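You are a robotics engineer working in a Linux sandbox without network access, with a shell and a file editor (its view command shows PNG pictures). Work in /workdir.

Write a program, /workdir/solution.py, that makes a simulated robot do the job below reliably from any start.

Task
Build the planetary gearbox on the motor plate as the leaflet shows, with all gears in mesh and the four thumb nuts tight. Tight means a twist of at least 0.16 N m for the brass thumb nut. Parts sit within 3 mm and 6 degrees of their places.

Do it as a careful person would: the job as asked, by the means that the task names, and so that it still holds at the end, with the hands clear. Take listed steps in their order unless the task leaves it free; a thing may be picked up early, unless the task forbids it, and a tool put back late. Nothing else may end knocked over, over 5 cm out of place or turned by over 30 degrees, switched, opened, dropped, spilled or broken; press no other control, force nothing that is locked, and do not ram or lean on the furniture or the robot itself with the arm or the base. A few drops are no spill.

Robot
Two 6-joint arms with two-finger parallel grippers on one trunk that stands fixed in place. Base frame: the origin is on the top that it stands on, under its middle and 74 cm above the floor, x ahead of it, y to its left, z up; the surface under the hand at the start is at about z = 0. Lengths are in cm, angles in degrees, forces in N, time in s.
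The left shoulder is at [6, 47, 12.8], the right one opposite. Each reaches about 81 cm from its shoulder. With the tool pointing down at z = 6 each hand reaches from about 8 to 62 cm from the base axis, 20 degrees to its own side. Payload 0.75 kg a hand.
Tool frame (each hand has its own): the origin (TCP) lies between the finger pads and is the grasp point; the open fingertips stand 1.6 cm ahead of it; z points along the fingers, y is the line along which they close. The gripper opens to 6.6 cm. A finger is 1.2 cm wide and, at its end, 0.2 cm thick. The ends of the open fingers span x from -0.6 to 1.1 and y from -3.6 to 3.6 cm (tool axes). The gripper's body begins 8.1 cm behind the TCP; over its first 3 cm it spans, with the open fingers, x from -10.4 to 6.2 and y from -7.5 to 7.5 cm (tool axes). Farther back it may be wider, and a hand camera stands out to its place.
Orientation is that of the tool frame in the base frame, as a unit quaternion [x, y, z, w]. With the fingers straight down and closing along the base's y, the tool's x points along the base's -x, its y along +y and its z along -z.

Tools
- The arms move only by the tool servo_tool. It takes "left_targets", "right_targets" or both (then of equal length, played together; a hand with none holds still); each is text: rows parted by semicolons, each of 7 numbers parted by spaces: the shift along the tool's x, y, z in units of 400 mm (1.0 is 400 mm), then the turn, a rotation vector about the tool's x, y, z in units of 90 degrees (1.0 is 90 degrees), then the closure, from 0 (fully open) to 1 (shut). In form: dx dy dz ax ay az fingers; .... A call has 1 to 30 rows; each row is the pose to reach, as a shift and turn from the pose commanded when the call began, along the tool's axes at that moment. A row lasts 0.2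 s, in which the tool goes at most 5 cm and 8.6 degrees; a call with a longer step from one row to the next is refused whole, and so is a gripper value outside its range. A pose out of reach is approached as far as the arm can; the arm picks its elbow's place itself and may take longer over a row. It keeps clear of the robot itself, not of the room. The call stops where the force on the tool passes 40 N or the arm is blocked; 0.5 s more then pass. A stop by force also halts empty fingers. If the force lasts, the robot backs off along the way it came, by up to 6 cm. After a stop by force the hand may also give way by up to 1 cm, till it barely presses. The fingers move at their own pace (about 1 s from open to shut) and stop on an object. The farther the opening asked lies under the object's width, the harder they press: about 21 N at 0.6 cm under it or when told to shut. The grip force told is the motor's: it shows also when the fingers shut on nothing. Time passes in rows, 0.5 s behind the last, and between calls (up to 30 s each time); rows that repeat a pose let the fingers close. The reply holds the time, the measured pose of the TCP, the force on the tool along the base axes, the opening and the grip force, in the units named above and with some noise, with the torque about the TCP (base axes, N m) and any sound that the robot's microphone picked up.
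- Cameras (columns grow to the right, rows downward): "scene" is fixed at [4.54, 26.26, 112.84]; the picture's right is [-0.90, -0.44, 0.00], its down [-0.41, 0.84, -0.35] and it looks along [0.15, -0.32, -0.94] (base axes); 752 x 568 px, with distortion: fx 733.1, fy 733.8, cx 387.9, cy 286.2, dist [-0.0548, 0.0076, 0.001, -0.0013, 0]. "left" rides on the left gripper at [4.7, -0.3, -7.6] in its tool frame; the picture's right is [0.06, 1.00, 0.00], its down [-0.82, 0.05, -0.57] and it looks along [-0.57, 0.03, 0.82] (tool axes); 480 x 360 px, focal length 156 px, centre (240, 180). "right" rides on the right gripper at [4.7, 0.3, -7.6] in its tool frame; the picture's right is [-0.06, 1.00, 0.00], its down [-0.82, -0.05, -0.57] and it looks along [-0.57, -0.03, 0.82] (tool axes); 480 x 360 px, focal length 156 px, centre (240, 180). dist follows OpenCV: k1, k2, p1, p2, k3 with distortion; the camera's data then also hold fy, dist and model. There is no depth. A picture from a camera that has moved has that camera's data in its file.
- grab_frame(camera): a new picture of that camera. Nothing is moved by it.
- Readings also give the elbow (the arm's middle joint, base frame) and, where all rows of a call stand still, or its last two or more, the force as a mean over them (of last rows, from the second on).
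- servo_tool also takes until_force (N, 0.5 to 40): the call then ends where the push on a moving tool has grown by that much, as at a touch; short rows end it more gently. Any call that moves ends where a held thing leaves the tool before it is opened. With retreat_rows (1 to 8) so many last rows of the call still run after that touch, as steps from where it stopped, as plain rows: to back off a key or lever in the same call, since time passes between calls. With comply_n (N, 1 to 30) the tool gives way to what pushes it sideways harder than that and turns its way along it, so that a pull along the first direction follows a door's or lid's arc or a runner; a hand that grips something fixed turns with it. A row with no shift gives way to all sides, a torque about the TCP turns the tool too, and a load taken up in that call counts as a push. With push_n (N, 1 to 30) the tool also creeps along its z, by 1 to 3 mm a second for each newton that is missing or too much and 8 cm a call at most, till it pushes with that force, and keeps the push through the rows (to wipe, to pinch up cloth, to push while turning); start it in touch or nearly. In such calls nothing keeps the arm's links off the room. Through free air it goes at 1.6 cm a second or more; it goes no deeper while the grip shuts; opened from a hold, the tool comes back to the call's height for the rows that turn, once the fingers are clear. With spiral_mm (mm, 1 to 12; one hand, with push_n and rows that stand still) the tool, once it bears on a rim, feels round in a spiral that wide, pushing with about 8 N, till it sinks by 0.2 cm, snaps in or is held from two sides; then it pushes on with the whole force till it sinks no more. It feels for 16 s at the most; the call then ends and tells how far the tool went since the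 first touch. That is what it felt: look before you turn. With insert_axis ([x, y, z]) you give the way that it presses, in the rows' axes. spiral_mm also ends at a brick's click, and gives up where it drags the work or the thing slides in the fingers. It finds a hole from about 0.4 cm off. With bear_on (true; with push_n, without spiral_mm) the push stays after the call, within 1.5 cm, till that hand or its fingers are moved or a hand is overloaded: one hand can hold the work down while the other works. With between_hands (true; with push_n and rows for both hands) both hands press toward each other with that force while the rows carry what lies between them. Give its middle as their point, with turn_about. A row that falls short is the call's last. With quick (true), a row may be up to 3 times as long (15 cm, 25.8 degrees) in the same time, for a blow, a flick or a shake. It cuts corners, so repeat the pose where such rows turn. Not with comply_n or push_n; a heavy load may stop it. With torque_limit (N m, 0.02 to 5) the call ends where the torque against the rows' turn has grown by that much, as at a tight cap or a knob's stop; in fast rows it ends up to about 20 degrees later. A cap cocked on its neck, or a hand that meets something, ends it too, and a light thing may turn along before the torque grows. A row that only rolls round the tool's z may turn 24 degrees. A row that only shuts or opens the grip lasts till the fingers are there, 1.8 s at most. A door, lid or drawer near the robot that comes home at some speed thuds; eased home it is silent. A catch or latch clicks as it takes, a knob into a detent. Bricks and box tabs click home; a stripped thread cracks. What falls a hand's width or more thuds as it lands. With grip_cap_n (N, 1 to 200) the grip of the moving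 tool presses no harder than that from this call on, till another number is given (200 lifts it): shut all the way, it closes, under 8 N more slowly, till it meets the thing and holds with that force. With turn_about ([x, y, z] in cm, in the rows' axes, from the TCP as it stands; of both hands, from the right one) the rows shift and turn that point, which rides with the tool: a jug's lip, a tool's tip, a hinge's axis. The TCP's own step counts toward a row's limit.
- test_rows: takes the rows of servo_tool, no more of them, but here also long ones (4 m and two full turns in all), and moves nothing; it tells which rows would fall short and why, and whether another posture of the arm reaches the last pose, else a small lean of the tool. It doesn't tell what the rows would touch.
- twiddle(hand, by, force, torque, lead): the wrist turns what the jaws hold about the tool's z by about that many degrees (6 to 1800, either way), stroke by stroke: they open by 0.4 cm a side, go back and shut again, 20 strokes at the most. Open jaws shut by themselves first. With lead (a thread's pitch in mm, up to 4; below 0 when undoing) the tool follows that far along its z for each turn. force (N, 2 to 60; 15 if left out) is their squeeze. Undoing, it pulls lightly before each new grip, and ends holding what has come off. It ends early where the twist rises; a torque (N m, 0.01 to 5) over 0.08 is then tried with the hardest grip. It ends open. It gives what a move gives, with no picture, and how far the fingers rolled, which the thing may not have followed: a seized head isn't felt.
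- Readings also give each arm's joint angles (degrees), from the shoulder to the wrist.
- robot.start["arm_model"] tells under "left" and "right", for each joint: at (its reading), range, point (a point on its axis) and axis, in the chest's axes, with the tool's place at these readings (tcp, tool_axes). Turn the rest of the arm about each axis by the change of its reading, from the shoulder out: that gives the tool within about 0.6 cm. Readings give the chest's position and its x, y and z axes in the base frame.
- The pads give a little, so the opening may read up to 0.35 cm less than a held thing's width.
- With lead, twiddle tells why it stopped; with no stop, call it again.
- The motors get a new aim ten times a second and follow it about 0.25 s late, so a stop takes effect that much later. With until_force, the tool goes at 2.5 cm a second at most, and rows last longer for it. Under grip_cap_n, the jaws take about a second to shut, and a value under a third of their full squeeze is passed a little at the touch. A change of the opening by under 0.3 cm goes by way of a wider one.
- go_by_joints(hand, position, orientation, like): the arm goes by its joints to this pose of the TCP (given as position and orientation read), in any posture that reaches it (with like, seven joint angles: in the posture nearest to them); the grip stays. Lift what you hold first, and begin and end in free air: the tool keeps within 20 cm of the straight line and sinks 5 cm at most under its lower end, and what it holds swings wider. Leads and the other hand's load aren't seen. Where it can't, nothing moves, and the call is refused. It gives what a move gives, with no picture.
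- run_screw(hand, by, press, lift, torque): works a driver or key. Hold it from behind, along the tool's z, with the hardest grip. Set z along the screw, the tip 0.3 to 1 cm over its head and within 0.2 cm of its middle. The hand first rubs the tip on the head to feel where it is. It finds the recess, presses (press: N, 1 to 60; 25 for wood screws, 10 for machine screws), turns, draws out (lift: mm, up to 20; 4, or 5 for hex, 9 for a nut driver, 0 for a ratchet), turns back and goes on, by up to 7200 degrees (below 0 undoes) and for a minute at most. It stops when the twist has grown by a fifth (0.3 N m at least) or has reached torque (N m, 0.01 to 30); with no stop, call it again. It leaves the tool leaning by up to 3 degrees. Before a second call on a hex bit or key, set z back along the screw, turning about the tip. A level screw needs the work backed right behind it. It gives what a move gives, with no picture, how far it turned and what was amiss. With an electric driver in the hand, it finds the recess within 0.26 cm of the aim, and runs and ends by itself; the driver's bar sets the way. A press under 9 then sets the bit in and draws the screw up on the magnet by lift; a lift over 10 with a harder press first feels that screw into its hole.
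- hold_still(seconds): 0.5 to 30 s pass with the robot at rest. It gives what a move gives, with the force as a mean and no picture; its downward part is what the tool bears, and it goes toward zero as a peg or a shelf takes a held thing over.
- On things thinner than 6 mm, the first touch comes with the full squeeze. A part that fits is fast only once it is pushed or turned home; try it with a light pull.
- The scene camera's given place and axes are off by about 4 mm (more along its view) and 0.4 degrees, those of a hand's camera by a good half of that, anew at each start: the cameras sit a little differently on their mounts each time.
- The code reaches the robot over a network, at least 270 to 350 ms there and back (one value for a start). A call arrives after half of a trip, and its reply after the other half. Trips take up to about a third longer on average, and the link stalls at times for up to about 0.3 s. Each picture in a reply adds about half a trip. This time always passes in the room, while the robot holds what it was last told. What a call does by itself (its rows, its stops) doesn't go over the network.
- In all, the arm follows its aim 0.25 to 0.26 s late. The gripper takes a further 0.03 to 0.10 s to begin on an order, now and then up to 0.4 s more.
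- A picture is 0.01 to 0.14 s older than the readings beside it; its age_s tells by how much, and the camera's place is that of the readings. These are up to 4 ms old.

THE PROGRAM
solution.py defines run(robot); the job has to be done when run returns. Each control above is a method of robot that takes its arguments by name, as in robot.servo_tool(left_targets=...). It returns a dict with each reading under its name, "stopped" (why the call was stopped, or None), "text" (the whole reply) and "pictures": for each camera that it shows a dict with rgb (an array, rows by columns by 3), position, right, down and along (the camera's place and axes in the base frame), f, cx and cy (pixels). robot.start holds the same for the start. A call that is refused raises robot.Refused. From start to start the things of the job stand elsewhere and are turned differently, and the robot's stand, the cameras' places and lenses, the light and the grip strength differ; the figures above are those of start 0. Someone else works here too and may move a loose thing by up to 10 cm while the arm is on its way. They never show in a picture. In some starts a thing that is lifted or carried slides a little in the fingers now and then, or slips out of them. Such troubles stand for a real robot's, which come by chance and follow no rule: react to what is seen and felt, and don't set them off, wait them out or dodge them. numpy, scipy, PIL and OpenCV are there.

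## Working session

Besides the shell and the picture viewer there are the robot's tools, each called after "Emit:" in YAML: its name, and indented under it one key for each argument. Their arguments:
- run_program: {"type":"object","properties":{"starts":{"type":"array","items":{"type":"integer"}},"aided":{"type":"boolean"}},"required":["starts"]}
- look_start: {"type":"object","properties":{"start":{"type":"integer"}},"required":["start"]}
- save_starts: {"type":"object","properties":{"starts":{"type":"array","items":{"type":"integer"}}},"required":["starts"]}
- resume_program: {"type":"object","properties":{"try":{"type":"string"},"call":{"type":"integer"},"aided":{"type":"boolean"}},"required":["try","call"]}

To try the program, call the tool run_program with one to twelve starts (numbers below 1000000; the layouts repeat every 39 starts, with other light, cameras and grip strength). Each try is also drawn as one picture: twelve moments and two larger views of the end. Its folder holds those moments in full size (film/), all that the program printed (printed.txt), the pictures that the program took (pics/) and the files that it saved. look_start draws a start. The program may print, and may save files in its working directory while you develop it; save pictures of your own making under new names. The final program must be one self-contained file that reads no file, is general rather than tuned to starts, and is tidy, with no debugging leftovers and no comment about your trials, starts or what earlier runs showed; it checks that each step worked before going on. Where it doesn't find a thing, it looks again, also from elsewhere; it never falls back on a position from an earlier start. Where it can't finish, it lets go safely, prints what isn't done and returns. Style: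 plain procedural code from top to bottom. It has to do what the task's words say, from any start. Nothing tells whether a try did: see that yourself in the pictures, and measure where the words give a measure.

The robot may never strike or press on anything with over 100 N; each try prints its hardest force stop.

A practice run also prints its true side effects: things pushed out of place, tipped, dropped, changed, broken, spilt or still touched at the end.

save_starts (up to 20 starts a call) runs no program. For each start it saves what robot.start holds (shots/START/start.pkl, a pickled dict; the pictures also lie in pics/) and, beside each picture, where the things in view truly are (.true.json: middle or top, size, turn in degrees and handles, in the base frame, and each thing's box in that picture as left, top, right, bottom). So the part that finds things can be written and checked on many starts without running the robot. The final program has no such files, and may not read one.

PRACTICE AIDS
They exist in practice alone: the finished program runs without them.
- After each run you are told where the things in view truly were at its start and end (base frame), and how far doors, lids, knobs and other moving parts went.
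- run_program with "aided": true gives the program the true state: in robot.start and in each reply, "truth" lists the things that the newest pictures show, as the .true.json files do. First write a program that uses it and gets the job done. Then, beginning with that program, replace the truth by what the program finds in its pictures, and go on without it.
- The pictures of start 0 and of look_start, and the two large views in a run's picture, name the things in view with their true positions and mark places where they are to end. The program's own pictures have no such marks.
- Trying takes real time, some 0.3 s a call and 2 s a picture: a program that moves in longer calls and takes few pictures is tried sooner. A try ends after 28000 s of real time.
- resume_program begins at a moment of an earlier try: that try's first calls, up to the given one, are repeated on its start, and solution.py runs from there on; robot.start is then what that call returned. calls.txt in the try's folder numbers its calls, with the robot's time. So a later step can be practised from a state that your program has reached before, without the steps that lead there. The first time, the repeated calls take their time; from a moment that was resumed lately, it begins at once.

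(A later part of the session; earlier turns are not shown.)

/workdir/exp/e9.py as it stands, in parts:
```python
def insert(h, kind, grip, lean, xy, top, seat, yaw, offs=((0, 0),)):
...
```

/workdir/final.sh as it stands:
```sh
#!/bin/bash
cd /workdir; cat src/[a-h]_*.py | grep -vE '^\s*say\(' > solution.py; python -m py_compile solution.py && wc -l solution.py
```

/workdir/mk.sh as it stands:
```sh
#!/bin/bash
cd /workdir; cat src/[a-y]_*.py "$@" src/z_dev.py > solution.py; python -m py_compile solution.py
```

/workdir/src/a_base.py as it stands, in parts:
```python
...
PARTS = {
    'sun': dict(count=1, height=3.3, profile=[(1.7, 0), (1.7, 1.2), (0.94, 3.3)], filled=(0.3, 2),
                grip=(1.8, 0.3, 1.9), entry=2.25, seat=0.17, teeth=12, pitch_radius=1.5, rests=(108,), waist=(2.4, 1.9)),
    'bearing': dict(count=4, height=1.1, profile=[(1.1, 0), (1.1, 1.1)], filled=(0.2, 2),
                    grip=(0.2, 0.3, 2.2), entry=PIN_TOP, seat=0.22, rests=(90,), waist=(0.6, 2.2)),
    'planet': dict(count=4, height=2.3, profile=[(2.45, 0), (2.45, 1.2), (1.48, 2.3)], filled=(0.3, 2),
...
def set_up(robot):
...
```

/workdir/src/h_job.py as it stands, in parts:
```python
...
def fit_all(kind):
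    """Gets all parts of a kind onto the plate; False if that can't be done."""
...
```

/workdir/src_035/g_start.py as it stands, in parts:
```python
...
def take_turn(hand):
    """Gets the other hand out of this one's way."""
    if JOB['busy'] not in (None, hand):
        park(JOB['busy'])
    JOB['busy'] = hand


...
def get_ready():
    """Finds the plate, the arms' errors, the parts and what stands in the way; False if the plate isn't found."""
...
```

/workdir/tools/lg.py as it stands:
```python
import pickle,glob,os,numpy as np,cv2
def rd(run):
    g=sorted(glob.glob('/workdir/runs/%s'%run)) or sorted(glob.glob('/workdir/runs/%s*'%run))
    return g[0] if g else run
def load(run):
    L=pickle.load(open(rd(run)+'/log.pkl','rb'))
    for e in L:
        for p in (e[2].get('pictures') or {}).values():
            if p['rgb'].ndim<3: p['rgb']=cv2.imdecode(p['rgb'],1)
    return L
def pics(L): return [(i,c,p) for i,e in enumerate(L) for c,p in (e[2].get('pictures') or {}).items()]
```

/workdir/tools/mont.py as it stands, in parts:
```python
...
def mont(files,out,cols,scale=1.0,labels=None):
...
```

```bash
cd /workdir; ./final.sh; cat exp/full.py; cat exp/e1.py; cat tools/sm.sh; cat exp/d1.py
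```

```text
1669 solution.py

def main(robot):
    _run(robot)

import fcntl
def ticket():
    with open('/tmp/ticket', 'a+') as f:
        fcntl.flock(f, fcntl.LOCK_EX); f.seek(0); n = len(f.read()); f.write('x'); return n
_fit_on = fit_on
MODE = {}
def views_of_plate(hand, kind):
    want_opening(hand, FULL_OPENING)
    for yaw in (0, 70, 140, -70, -140):
        tool = plate_viewpoint(hand, 0, 16, yaw, 0)
        travel(hand, within_reach(hand, shifted(tool, 4 * tool[:3, 0] * [1, 1, 0])))
        look(hand)
        say('PVIEW', kind, MODE['n'], [(t['centre'], t['tilt']) for t in JOB['robot'].truth if t['name'] == NAMES[kind]])
def drop_on_plate(kind, rng):
    move = choose_move(kind)
    if not move: return
    if 'index' not in move: return make_move(move)
    hand = move['key'][0]; take_turn(hand)
    if not pick(hand, move): return
    ARM[hand]['plate'] = plate_frame()
    frame = over_seat(hand, move, PIN_TOP + rng.uniform(0.7, 2.0))
    frame = shifted(frame, polar(rng.uniform(0.5, 2.5), rng.uniform(0, 7))) @ twist(np.r_[rng.normal(0, 7 * DEG, 2), 0, 0, 0, 0])
    if carry_to(hand, frame, True):
        if kind == 'sun': carry_to(hand, over_seat(hand, move, 3.0) @ twist([0, 0.2, 0, 0.6, 0, 0]))
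        set_opening(hand, PARTS[kind]['grip'][2] + 1.5)
    ARM[hand]['held'] = None
    MODE['n'] = MODE.get('n', 0) + 1
    views_of_plate(hand, kind)
    for t in [t for t in JOB['robot'].truth if t['name'] == NAMES[kind] and t['centre'][2] < 3 and t['tilt'] > 20 and kind in ('sun', 'planet', 'bearing')]:
        if np.hypot(*(t['centre'][:2] - JOB['plate'][:2])) > 12 and t['centre'][0] > 8: hover_views(hand, kind, t)
def hover_views(hand, kind, t):
    h, d = stance(hand, pose(facing(0), t['centre']))[:2]
    want_opening(hand, PARTS[kind]['grip'][2] + OPEN_BY); MODE['m'] = MODE.get('m', 20) + 1
    for yaw in (0, 80):
        travel(hand, within_reach(hand, stance_pose(hand, [h, d, HOVER + 4.2, yaw * DEG, 0]))); look(hand)
        say('TVIEW hover', kind, MODE['m'], (t['centre'], t['tilt']))
def drop_on_table(kind, rng):
    parts = [p for p in candidates(kind) if not p.get('dropped')]
    if not parts: return
    part = parts[0]; options = pick_options(part); key = min(options, key=options.get); hand = key[0]
    take_turn(hand)
    if not pick(hand, {'part': part, 'key': key, 'turn': options[key][1], 'hold': grasp(kind, key[1])}): return
    spot = free_spots(kind, [hand], tool_now(hand)[:3, 3])[rng.integers(4)]
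    h, d = stance(hand, pose(facing(0), spot))[:2]
    travel(hand, stance_pose(hand, [h, d, rng.uniform(7, 15), rng.uniform(-1, 1), rng.choice([-1, 1]) * rng.uniform(30, 55) * DEG]))
    set_opening(hand, 5); ARM[hand]['held'] = None
    MODE['n'] = MODE.get('n', 0) + 1
    want_opening(hand, FULL_OPENING)
    travel(hand, within_reach(hand, stance_pose(hand, [h, d, 25, 0, 5 * DEG]))); look(hand)
    T = [t for t in JOB['robot'].truth if t['name'] == NAMES[kind]]
    say('TVIEW far', kind, MODE['n'], spot, [(t['centre'], t['tilt']) for t in T])
    if not T: return
    t = min(T, key=lambda t: np.hypot(*(t['centre'][:2] - spot[:2])))
    JOB['parts'].append(dict(loose_part(kind, np.array(t['centre']), 20, 1, 0), dropped=1))
    h, d = stance(hand, pose(facing(0), t['centre']))[:2]
    want_opening(hand, PARTS[kind]['grip'][2] + OPEN_BY)
    for yaw in (0, 80):
        travel(hand, within_reach(hand, stance_pose(hand, [h, d, HOVER + 3.2, yaw * DEG, 0]))); look(hand)
        say('TVIEW hover', kind, MODE['n'], (t['centre'], t['tilt']))
def main(robot):
    n = ticket(); rng = np.random.default_rng(n + 100)
    target = ['nut', 'spacer', 'planet', 'spacer', 'sun', 'sun', 'spacer', 'planet', 'bearing', 'sun', 'spacer', 'nut'][n % 12]
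    say('TARGET', target)
    set_up(robot); get_ready()
    for kind in PARTS:
        if kind == target: break
        if not fit_all(kind): return
    for _ in range(PARTS[target]['count'] + 1):
        if MODE.get('n', 0) < min(PARTS[target]['count'], 3): drop_on_plate(target, rng)
    for kind in {'sun': ['planet'] * 4 + ['bearing'] * 4, 'bearing': ['planet'] * 4, 'planet': ['planet']}.get(target, []):
        drop_on_table(kind, rng)
#!/bin/bash
# short summary of a batch
for d in /workdir/runs/$1_*; do echo "== $(basename $d) $(grep -c seated $d/trace.txt) seated, $(grep ' t ' $d/trace.txt | tail -1) $(tail -1 $d/printed.txt | cut -c1-80)"; grep -E "LOST|NOT |SURVEY|Error|!! |RETRY|ASIDE|CAUGHT|SLID" $d/trace.txt | sed 's/servo_tool//; s/the commanded pose is now the measured one//' | cut -c1-${2:-130} | head -${3:-7}; done

DROPS = {'spacer': 3, 'nut': 3}
_fit_on = fit_on
RNG = np.random.default_rng(1)
def fit_on(hand, move):
    kind = move['part']['kind']
    if DROPS.get(kind, 0) <= 0:
        return _fit_on(hand, move)
    DROPS[kind] -= 1
    spot = free_spots(kind, [hand], tool_now(hand)[:3, 3])[RNG.integers(6)]
    h, d = stance(hand, pose(facing(0), spot))[:2]
    travel(hand, stance_pose(hand, [h, d, RNG.uniform(6, 11), RNG.uniform(-1.5, 1.5), RNG.choice([-1, 1]) * RNG.uniform(10, 35) * DEG]))
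    set_opening(hand, 4.5)
    say('   TEST DROP', kind, tool_now(hand)[:3, 3])
    return False
def main(robot):
    restore(robot, '033_start68', 244)
    for kind in ('spacer', 'brace', 'nut'):
        say(kind, fit_all(kind))
    take_turn(None)
```

Emit:
run_program:
  starts: [107,108,109]

```text
start 107: the program ran to its end; ended at 1202 s after 608 calls; force stops 0; side effects: none; picture: runs/038_start107/film.png
truly, at the start (base frame, cm): sun gear middle [14.1, -23.5, 1.7], turned 65.0 degrees; planet bearing middle [19.4, -19.5, 0.6], turned 177.0 degrees; planet gear middle [46.8, -29.8, 1.2], turned 97.0 degrees; pin spacer middle [32.9, -44.6, 1.3], turned 0.0 degrees; planet bearing middle [9.7, -12.8, 0.6], turned -53.0 degrees; planet gear middle [43.1, -39.4, 1.2], turned 102.0 degrees; pin spacer middle [38.9, -34.0, 1.3], turned -32.0 degrees; planet bearing middle [18.9, -43.9, 0.6], turned -166.0 degrees; planet gear middle [22.0, -36.2, 1.2], turned -170.0 degrees; pin spacer middle [29.9, -24.5, 1.3], turned -21.0 degrees; planet bearing middle [46.8, -3.3, 0.6], turned 136.0 degrees; planet gear middle [30.7, -39.0, 1.2], turned -77.0 degrees; pin spacer middle [38.6, -29.1, 1.3], turned -116.0 degrees; ring gear middle [16.8, 27.0, 1.2], turned 0.0 degrees; cross brace middle [34.3, 20.3, 0.5], turned -64.0 degrees; brass thumb nut middle [14.2, 1.3, 0.9], turned -87.0 degrees
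truly, at the end (base frame, cm): sun gear middle [33.5, -10.0, 7.6], turned 93.0 degrees; planet gear middle [36.1, -12.6, 7.1], turned 113.0 degrees; planet gear middle [30.8, -7.3, 7.1], turned -169.0 degrees; planet gear middle [36.1, -7.3, 7.1], turned -158.0 degrees; planet gear middle [30.8, -12.6, 7.1], turned -57.0 degrees; ring gear middle [33.5, -10.0, 7.0], turned 48.0 degrees; cross brace middle [33.4, -10.0, 10.2], turned 135.0 degrees; brass thumb nut middle [36.2, -7.3, 11.5], turned -86.0 degrees; brass thumb nut middle [30.8, -12.7, 11.5], turned 154.0 degrees; brass thumb nut middle [36.2, -12.7, 11.5], turned 26.0 degrees; brass thumb nut middle [30.8, -7.3, 11.5], turned 113.0 degrees; clamp nut middle [27.0, -64.0, 8.4], turned -90.0 degrees; burnt stepper driver middle [23.5, -54.5, 1.2], turned -76.0 degrees; gear motor middle [23.5, 44.0, 0.9], turned -70.0 degrees; teal kit box right lid wing middle [30.7, 54.6, 0.2], turned to 0.0 degrees (shut 90.0, open 0.0); teal kit box right back ear middle [22.0, 53.6, 0.2], turned to 0.0 degrees (shut 90.0, open 0.0)
truly, parts that move: teal kit box right lid wing turns from 90 (shut) to 0 (open) degrees: 0 at the start, 0 to 0 on the way, 0 at the end; teal kit box right back ear turns from 90 (shut) to 0 (open) degrees: 0 at the start, 0 to 0 on the way, 0 at the end
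The gearbox is built and its four nuts are tight.

start 108: the program ran to its end; ended at 1222 s after 604 calls; force stops 0; side effects: none; picture: runs/038_start108/film.png
truly, at the start (base frame, cm): sun gear middle [51.4, -29.9, 1.7], turned -144.0 degrees; planet bearing middle [32.8, -35.1, 0.6], turned 67.0 degrees; planet gear middle [15.6, -7.7, 1.2], turned 94.0 degrees; pin spacer middle [32.1, -13.9, 1.3], turned -107.0 degrees; planet bearing middle [21.8, -12.9, 0.6], turned -114.0 degrees; planet gear middle [37.0, -21.8, 1.2], turned -85.0 degrees; pin spacer middle [13.4, -14.9, 1.3], turned -151.0 degrees; planet bearing middle [38.8, -14.1, 0.6], turned 23.0 degrees; planet gear middle [22.2, -25.0, 1.2], turned 92.0 degrees; pin spacer middle [43.8, -15.7, 1.3], turned -146.0 degrees; planet bearing middle [44.4, -30.8, 0.6], turned -153.0 degrees; planet gear middle [61.8, -27.9, 1.2], turned 95.0 degrees; pin spacer middle [46.5, -26.3, 1.3], turned 81.0 degrees; ring gear middle [26.0, 21.2, 1.2], turned -86.0 degrees; cross brace middle [43.6, 27.7, 0.5], turned 102.0 degrees; brass thumb nut middle [28.0, 39.3, 0.9], turned 34.0 degrees
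truly, at the end (base frame, cm): sun gear middle [33.5, 0.0, 7.6], turned -66.0 degrees; planet gear middle [30.9, -2.6, 7.1], turned 70.0 degrees; planet gear middle [36.1, -2.6, 7.1], turned -140.0 degrees; planet gear middle [30.8, 2.6, 7.1], turned 140.0 degrees; planet gear middle [36.1, 2.6, 7.1], turned 69.0 degrees; pin spacer middle [36.1, -2.7, 8.4], turned 115.0 degrees; ring gear middle [33.5, 0.0, 7.0], turned -114.0 degrees; cross brace middle [33.5, 0.0, 10.2], turned 45.0 degrees; brass thumb nut middle [30.8, 2.7, 11.5], turned 9.0 degrees; brass thumb nut middle [36.2, 2.7, 11.5], turned -55.0 degrees; brass thumb nut middle [30.8, -2.7, 11.5], turned 98.0 degrees; brass thumb nut middle [36.2, -2.7, 11.5], turned -24.0 degrees; clamp nut middle [27.0, -54.0, 8.4], turned -90.0 degrees; fan guard middle [27.0, -62.0, 6.2], turned -90.0 degrees; cooling fan middle [27.0, -62.0, 5.9], turned -90.0 degrees; burnt stepper driver middle [23.5, -44.5, 1.2], turned -76.0 degrees
The gearbox is built and its four nuts are tight.

start 109: the program ran to its end; ended at 1270 s after 624 calls; force stops 0; side effects: none; picture: runs/038_start109/film.png
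truly, at the start (base frame, cm): sun gear middle [39.2, -25.8, 1.7], turned 25.0 degrees; planet bearing middle [22.8, -8.4, 0.6], turned 141.0 degrees; planet gear middle [10.7, 8.6, 1.2], turned -155.0 degrees; pin spacer middle [39.4, -21.0, 1.3], turned -56.0 degrees; planet bearing middle [45.4, 2.0, 0.6], turned -73.0 degrees; planet gear middle [26.7, -16.2, 1.2], turned -121.0 degrees; pin spacer middle [6.2, -20.9, 1.3], turned 96.0 degrees; planet bearing middle [46.0, -15.2, 0.6], turned -172.0 degrees; planet gear middle [13.6, -6.8, 1.2], turned 77.0 degrees; pin spacer middle [39.9, -1.4, 1.3], turned -178.0 degrees; planet bearing middle [39.7, 16.9, 0.6], turned 52.0 degrees; planet gear middle [54.1, -24.0, 1.2], turned -75.0 degrees; pin spacer middle [10.5, -21.7, 1.3], turned 40.0 degrees; ring gear middle [21.5, 25.1, 1.2], turned -98.0 degrees; cross brace middle [47.2, 39.7, 0.5], turned -94.0 degrees; brass thumb nut middle [31.3, 49.3, 0.9], turned -60.0 degrees
truly, at the end (base frame, cm): sun gear middle [28.5, 5.0, 7.6], turned 106.0 degrees; planet gear middle [25.9, 2.3, 7.1], turned 156.0 degrees; planet gear middle [25.8, 7.6, 7.1], turned 107.0 degrees; planet gear middle [31.2, 2.4, 7.2], turned 107.0 degrees; planet gear middle [31.2, 7.6, 7.1], turned -131.0 degrees; ring gear middle [28.4, 5.2, 7.6], turned -110.0 degrees; cross brace middle [28.5, 5.0, 10.2], turned -135.0 degrees; brass thumb nut middle [25.8, 2.3, 11.5], turned -131.0 degrees; brass thumb nut middle [25.8, 7.7, 11.5], turned 157.0 degrees; brass thumb nut middle [31.2, 2.3, 11.5], turned 140.0 degrees; brass thumb nut middle [31.2, 7.7, 11.5], turned -51.0 degrees; clamp nut middle [22.0, -49.0, 8.4], turned -90.0 degrees; fan guard middle [22.0, -57.0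, 6.2], turned -90.0 degrees; cooling fan middle [22.0, -57.0, 5.9], turned -90.0 degrees; fan deck middle [22.0, -57.0, 4.8], turned -90.0 degrees; clamp nut middle [22.0, -65.0, 8.4], turned -90.0 degrees
The gearbox is built and its four nuts are tight.
```

```bash
cd /workdir; ls runs/038_start109 runs/038_start109/film; ls runs/038_start109/pics | wc -l; grep -n "grab_frame" runs/038_start109/calls.txt | sed -n '75,125p' | cut -c1-100
```

```text
runs/038_start109:
calls.txt
film
film.png
pics
printed.txt
solution.py

runs/038_start109/film:
00_0s.png
01_35s.png
02_79s.png
03_123s.png
04_182s.png
05_291s.png
06_412s.png
07_637s.png
08_750s.png
09_884s.png
10_1095s.png
11_1270s.png
358
194:194 373.4 s grab_frame
197:197 377.6 s grab_frame
199:199 381.8 s grab_frame
202:202 385.8 s grab_frame
205:205 391.4 s grab_frame
208:208 395.5 s grab_frame
210:210 399.4 s grab_frame
212:212 402.3 s grab_frame
215:215 406.5 s grab_frame
218:218 413.5 s grab_frame
221:221 417.5 s grab_frame
224:224 422.9 s grab_frame
227:227 426.9 s grab_frame
230:230 437.2 s grab_frame
232:232 440.2 s grab_frame
235:235 444.6 s grab_frame
238:238 451.0 s grab_frame
241:241 454.8 s grab_frame
244:244 460.2 s grab_frame
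247:247 464.2 s grab_frame
251:251 474.8 s grab_frame
253:253 477.5 s grab_frame
256:256 481.4 s grab_frame
258:258 485.1 s grab_frame
261:261 489.0 s grab_frame
264:264 494.9 s grab_frame
267:267 499.7 s grab_frame
270:270 504.1 s grab_frame
272:272 506.6 s grab_frame
275:275 512.5 s grab_frame
277:277 516.7 s grab_frame
279:279 520.9 s grab_frame
282:282 525.7 s grab_frame
285:285 529.9 s grab_frame
287:287 532.0 s grab_frame
290:290 537.4 s grab_frame
292:292 541.6 s grab_frame
295:295 546.4 s grab_frame
298:298 556.1 s grab_frame
300:300 558.9 s grab_frame
303:303 563.4 s grab_frame
305:305 567.0 s grab_frame
307:307 568.8 s grab_frame
311:311 578.5 s grab_frame
314:314 582.7 s grab_frame
316:316 587.1 s grab_frame
318:318 589.8 s grab_frame
321:321 593.9 s grab_frame
323:323 598.1 s grab_frame
325:325 600.1 s grab_frame
329:329 609.7 s grab_frame
```

View /workdir/runs/038_start109/film.png

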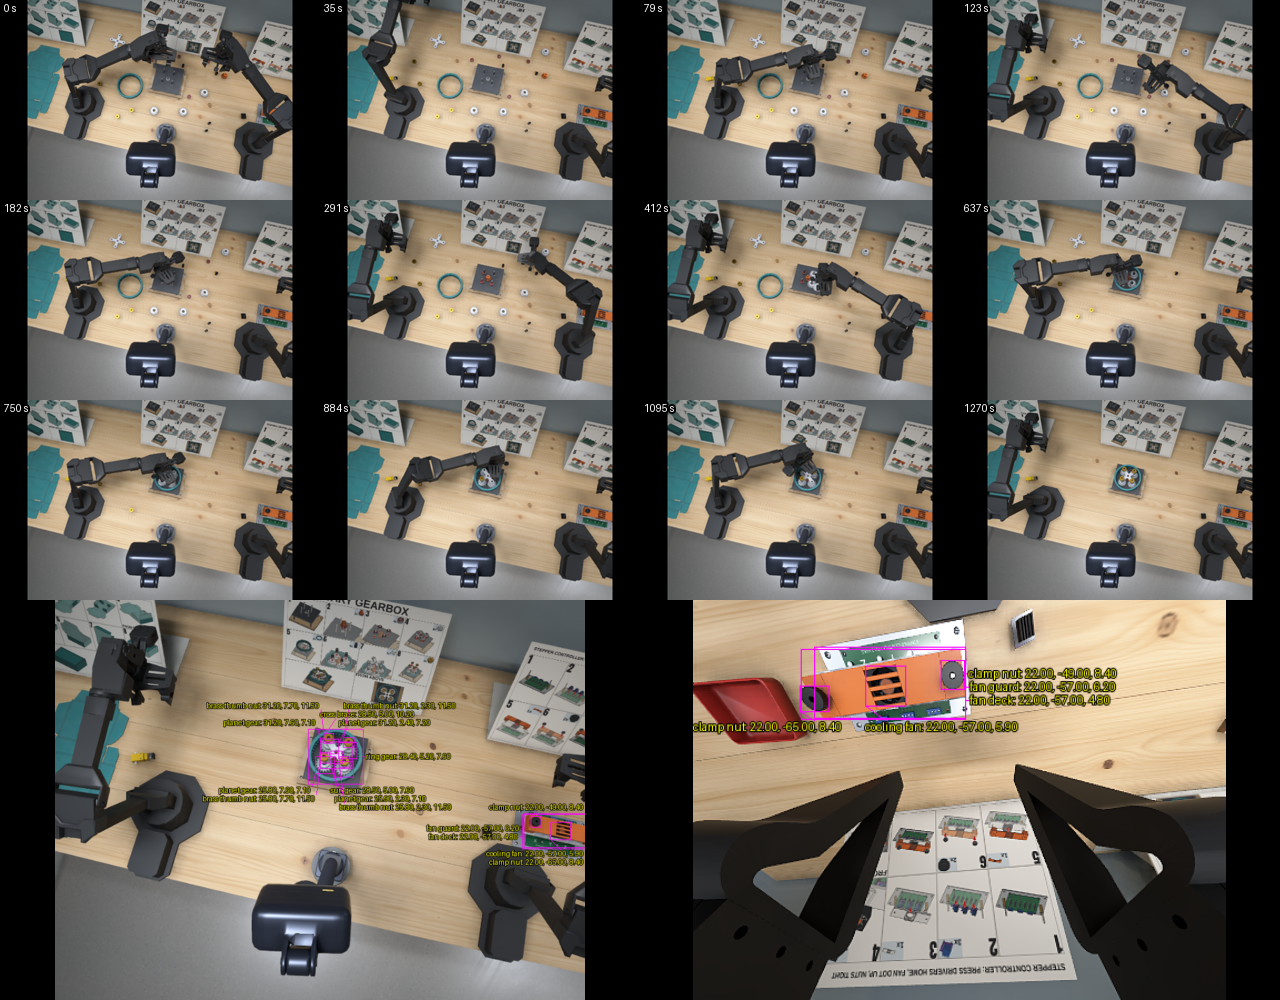

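```bash
cd /workdir; sed -n '305,352p' runs/038_start109/calls.txt | cut -c1-110 | tr '\n' '|'; ls runs/038_start109/pics | grep png | sed -n '118,140p' | tr '\n' ' '; cat tools/pics.py
```

```text
305 567.0 s grab_frame|306 568.5 s servo_tool|307 568.8 s grab_frame|308 572.7 s servo_tool|309 576.3 s servo_tool|310 578.2 s servo_tool|311 578.5 s grab_frame|312 580.8 s servo_tool|313 582.4 s servo_tool|314 582.7 s grab_frame|315 586.7 s servo_tool|316 587.1 s grab_frame|317 589.5 s servo_tool|318 589.8 s grab_frame|319 591.9 s servo_tool|320 593.6 s servo_tool|321 593.9 s grab_frame|322 597.8 s servo_tool|323 598.1 s grab_frame|324 599.8 s servo_tool|325 600.1 s grab_frame|326 603.9 s servo_tool|327 607.5 s servo_tool|328 609.4 s servo_tool|329 609.7 s grab_frame|330 611.5 s servo_tool|331 613.1 s servo_tool|332 613.5 s grab_frame|333 618.9 s servo_tool|334 619.9 s servo_tool|335 624.8 s servo_tool|336 626.4 s servo_tool|337 626.7 s grab_frame|338 629.2 s servo_tool|339 629.5 s grab_frame|340 631.6 s servo_tool|341 633.3 s servo_tool|342 633.6 s grab_frame|343 637.1 s servo_tool|344 637.4 s grab_frame|345 638.8 s servo_tool|346 639.1 s grab_frame|347 643.0 s servo_tool|348 646.6 s servo_tool|349 648.4 s servo_tool|350 648.8 s grab_frame|351 651.0 s servo_tool|352 652.6 s servo_tool|347_right.png 349_right.png 351_right.png 356_right.png 359_right.png 361_right.png 363_right.png 366_right.png 368_right.png 370_right.png 375_right.png 378_right.png 383_left.png 385_left.png 388_left.png 391_left.png 393_left.png 397_left.png 400_left.png 403_right.png 405_right.png 408_right.png 411_right.png """pics.py cols scale run:call ... : the pictures of these calls"""
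import sys; sys.path.insert(0,'/workdir/tools')
from ds import *
ims=[];lab=[];C={}
for a in sys.argv[3:]:
    run,call=a.split(':')
    if run not in C: C[run]=pickle.load(open(rd(run)+'/log.pkl','rb'))
    for c,p in C[run][int(call)][2]['pictures'].items():
        if int(call)==0 and c!='scene': continue
        im=p['rgb'] if p['rgb'].ndim==3 else cv2.imdecode(p['rgb'],1)
        if im.shape[1]>480 and len(sys.argv)>4: im=cv2.resize(im,(480,362),interpolation=cv2.INTER_AREA)[:360]
        ims.append(im[...,::-1]); lab.append(a)
mont(ims,'/workdir/view/a.png',int(sys.argv[1]),float(sys.argv[2]),lab)
```

```bash
cd /workdir; ls runs/038_start109/pics | grep png | tr '\n' ' ' | sed 's/\.png//g; s/_left/L/g; s/_right/R/g' | cut -c1-1500; cat > tools/fp.py <<'E'
"""fp.py cols scale run n n n: pictures of a final-build run by file number"""
import sys, glob; sys.path.insert(0,'/workdir/tools')
from ds import *
ims=[];lab=[]
for n in sys.argv[4:]:
    for f in glob.glob(rd(sys.argv[3])+'/pics/%03d_*.png'%int(n)):
        im=cv2.imread(f)
        if im.shape[1]>480: im=cv2.resize(im,(480,362),interpolation=cv2.INTER_AREA)[:360]
        ims.append(im); lab.append(n)
mont(ims,'/workdir/view/a.png',int(sys.argv[1]),float(sys.argv[2]),lab)
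E
grep -n "def rd" -A4 tools/ds.py
```

```text
000L 000R 000_scene 008L 010L 012L 015L 017L 020L 023L 025L 028L 030L 034R 036R 039R 041R 044R 046R 049R 051R 054R 056R 059_scene 062L 064L 068L 071L 073L 079R 081R 084R 086R 089R 092R 094R 097R 100R 104R 107R 111R 116L 118L 121L 124L 126L 131L 134L 138R 140R 143R 146R 148R 153R 156R 162L 164L 167L 170L 172L 176L 180L 183R 185R 189R 191R 193R 198R 201R 207L 209L 212L 214L 218L 221L 224L 229R 231R 234R 236R 239R 243R 246R 248R 250R 253R 257R 260R 263R 266R 270R 272R 275R 278R 281R 285R 288R 292L 294L 297L 300L 303L 306L 309L 312L 314L 318L 320L 322L 325L 328L 330L 333L 336L 339L 342R 344R 347R 349R 351R 356R 359R 361R 363R 366R 368R 370R 375R 378R 383L 385L 388L 391L 393L 397L 400L 403R 405R 408R 411R 413R 417R 420R 424L 426L 429L 432L 434L 438L 441L 443L 445L 447L 450L 452L 454L 496L 499L 501L 504L 506L 508L 554L 558L 560L 563L 569L 571L 573L 576L 578L 580L 623L 626L 628L 631L 634L 637L 681L 
```

```bash
cd /workdir; grep -n "rd" tools/ds.py | head -3; rm -f view/a.png; python tools/fp.py 3 1.0 038_start109 318 322 325 328 330 333 336 339 351
```

```text
(no output)
```

View /workdir/view/a.png

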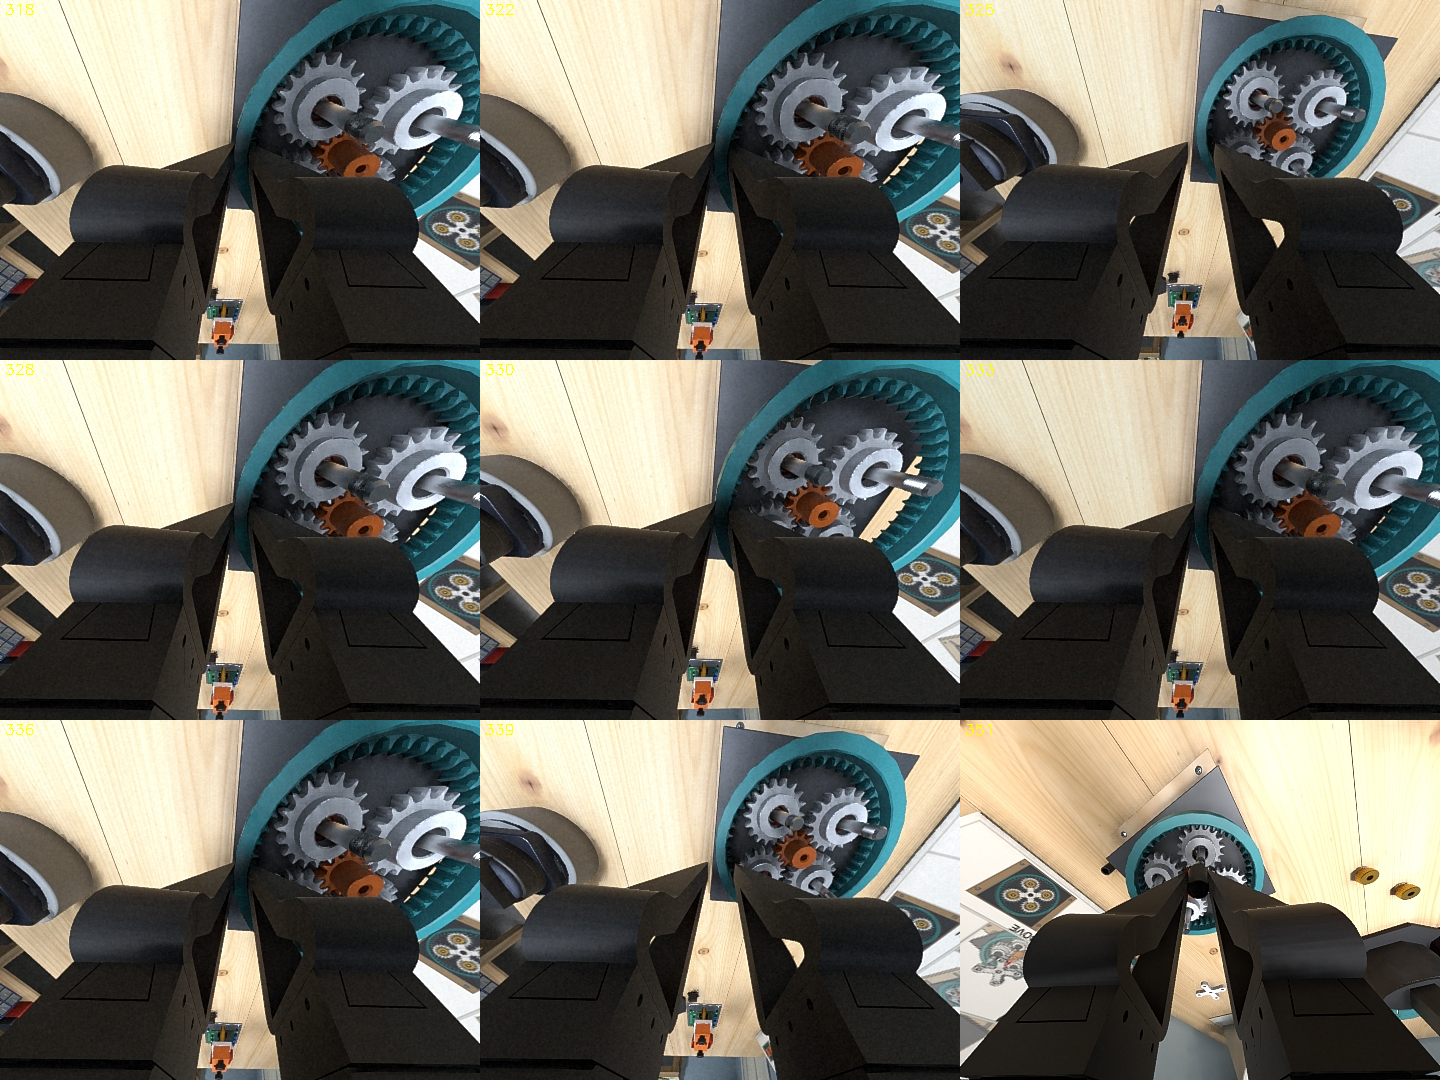

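```bash
cd /workdir; rm -f view/a.png; python tools/fp.py 3 1.0 038_start109 288 297 300 303 306 309 312 314 320; cat > exp/r1.py <<'E'

def main(robot):
    set_up(robot); get_ready()
    for kind in PARTS:
        if not fit_all(kind) or kind == 'ring': break
    take_turn(None)
E
./mk.sh exp/r1.py
```

```text
(no output)
```

View /workdir/view/a.png

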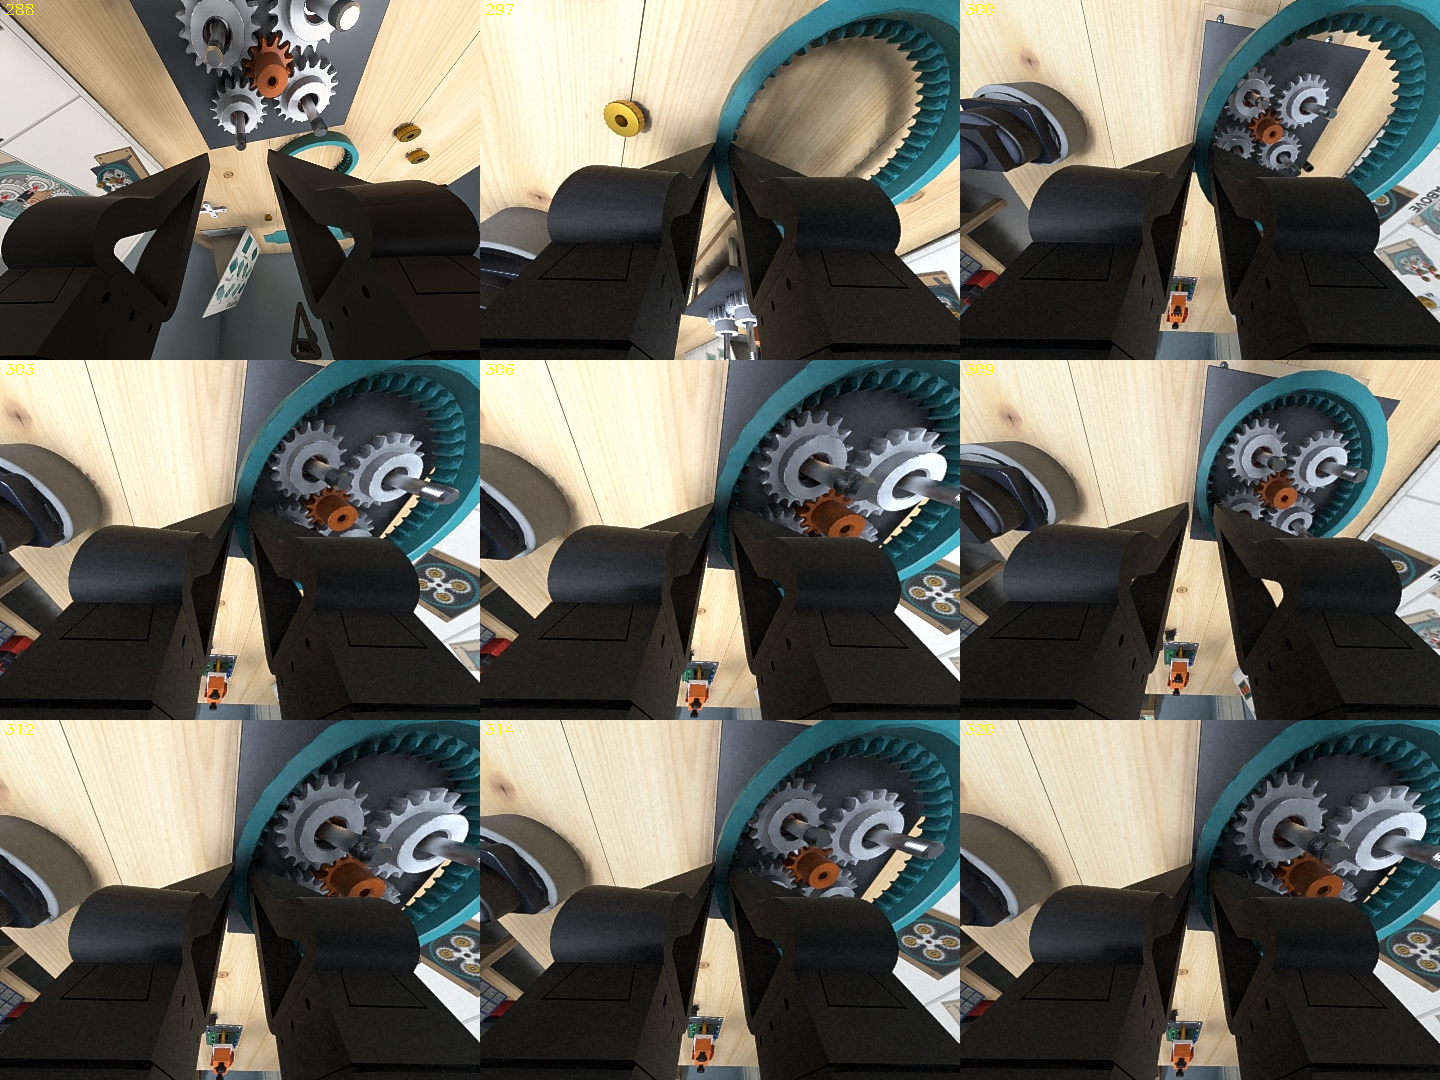

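Emit:
run_program:
  starts: [109]
  aided: true

```text
start 109: the program ran to its end; ended at 509 s after 274 calls; force stops 0; side effects: none; picture: runs/039_start109/film.png
truly, at the start (base frame, cm): sun gear middle [39.2, -25.8, 1.7], turned 25.0 degrees; planet bearing middle [22.8, -8.4, 0.6], turned 141.0 degrees; planet gear middle [10.7, 8.6, 1.2], turned -155.0 degrees; pin spacer middle [39.4, -21.0, 1.3], turned -56.0 degrees; planet bearing middle [45.4, 2.0, 0.6], turned -73.0 degrees; planet gear middle [26.7, -16.2, 1.2], turned -121.0 degrees; pin spacer middle [6.2, -20.9, 1.3], turned 96.0 degrees; planet bearing middle [46.0, -15.2, 0.6], turned -172.0 degrees; planet gear middle [13.6, -6.8, 1.2], turned 77.0 degrees; pin spacer middle [39.9, -1.4, 1.3], turned -178.0 degrees; planet bearing middle [39.7, 16.9, 0.6], turned 52.0 degrees; planet gear middle [54.1, -24.0, 1.2], turned -75.0 degrees; pin spacer middle [10.5, -21.7, 1.3], turned 40.0 degrees; ring gear middle [21.5, 25.1, 1.2], turned -98.0 degrees; cross brace middle [47.2, 39.7, 0.5], turned -94.0 degrees; brass thumb nut middle [31.3, 49.3, 0.9], turned -60.0 degrees
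truly, at the end (base frame, cm): sun gear middle [28.5, 5.0, 7.6], turned 74.0 degrees; planet gear middle [25.9, 2.4, 7.1], turned 173.0 degrees; pin spacer middle [39.4, -21.0, 1.3], turned -56.0 degrees; planet bearing middle [31.1, 7.6, 6.5], turned -179.0 degrees; planet gear middle [25.9, 7.6, 7.1], turned 103.0 degrees; pin spacer middle [6.2, -20.9, 1.3], turned 96.0 degrees; planet gear middle [31.1, 2.4, 7.1], turned 127.0 degrees; pin spacer middle [39.9, -1.4, 1.3], turned -178.0 degrees; planet bearing middle [25.9, 7.6, 6.5], turned 91.0 degrees; planet gear middle [31.1, 7.6, 7.1], turned -123.0 degrees; pin spacer middle [10.5, -21.7, 1.3], turned 40.0 degrees; ring gear middle [28.4, 5.1, 7.0], turned -120.0 degrees; cross brace middle [47.2, 39.7, 0.5], turned -94.0 degrees; brass thumb nut middle [31.3, 49.3, 0.9], turned -60.0 degrees; brass thumb nut middle [3.2, 27.2, 0.9], turned 99.0 degrees; brass thumb nut middle [8.3, 20.7, 0.9], turned 102.0 degrees
```

```bash
cd /workdir; grep -n "MOVE ring" -A22 runs/039_start109/trace.txt | cut -c1-170; python - <<'E'
import cv2, numpy as np, glob
ims=[]
for n,(x0,y0,x1,y1) in ((339,(230,0,470,180)),(336,(240,0,480,180)),(356,(120,30,360,210)),(375,(120,0,360,180))):
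    f=glob.glob('/workdir/runs/038_start109/pics/%03d_*.png'%n)[0]
    im=cv2.imread(f)[y0:y1,x0:x1]
    im=(255*(im/255.)**0.7).astype(np.uint8)
    ims.append(cv2.resize(im,None,fx=3,fy=3,interpolation=cv2.INTER_CUBIC))
cv2.imwrite('/workdir/view/a.png',np.vstack([np.hstack(ims[:2]),np.hstack(ims[2:])]))
E
```

```text
186: 253 MOVE ring [22.3  25.23] left (0, -1) 0 0.1 0 TRUE [21.5, 25.1] yaw -98.0 tilt 0 z 0.0
187- 257    locate [22.25 25.08 -0.06] 291.8 0.82 129 180 by [-0.05 -0.15 -0.06]
188- 259    locate [22.28 25.08 -0.08] 291.8 0.75 77 180 by [ 0.03 -0.   -0.03]
189- 259    miss [0.02 0.03 0.  ]
190- 262    held [ 0.73  0.48  0.   -0.03  0.02 -0.04] 0.79 0.82
191- 264    plate [ 0.14  0.   -0.01  0.07 -0.1  -0.01] 3 0.94 94
192- 264    held [ 0.69  0.06  0.   -0.03  0.06 -0.06] 0.54 0.82
193- 267    plate [ 0.07 -0.    0.    0.07 -0.08 -0.04] 3 0.94 69
194- 267    held [ 0.22 -0.04 -0.   -0.03  0.02 -0.02] 0.59 0.82
195- 267    above [-0.02  0.11  2.41] TRUE [28.5, 5.1] yaw -120.0 tilt 1 z 8.1
196- 268    worked [-0.04  0.16  0.77] 0.85 [0.0, 0.6, 0.9]
197- 270    plate [ 0.06  0.    0.01  0.04 -0.05  0.01] 1 0.89 37
198- 270    down [-0.04  0.06 -0.11] [2.2, -4.5, 0.9] TRUE [28.5, 5.1] yaw -120.0 tilt 0 z 5.8
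199- 273    plate [ 0.09 -0.08 -0.03  0.08 -0.05 -0.04] 3 0.98 85
200- 273    seated [-0.04  0.13 -0.01] 0.86 TRUE [28.4, 5.1] yaw -120.0 tilt 0 z 5.8
```

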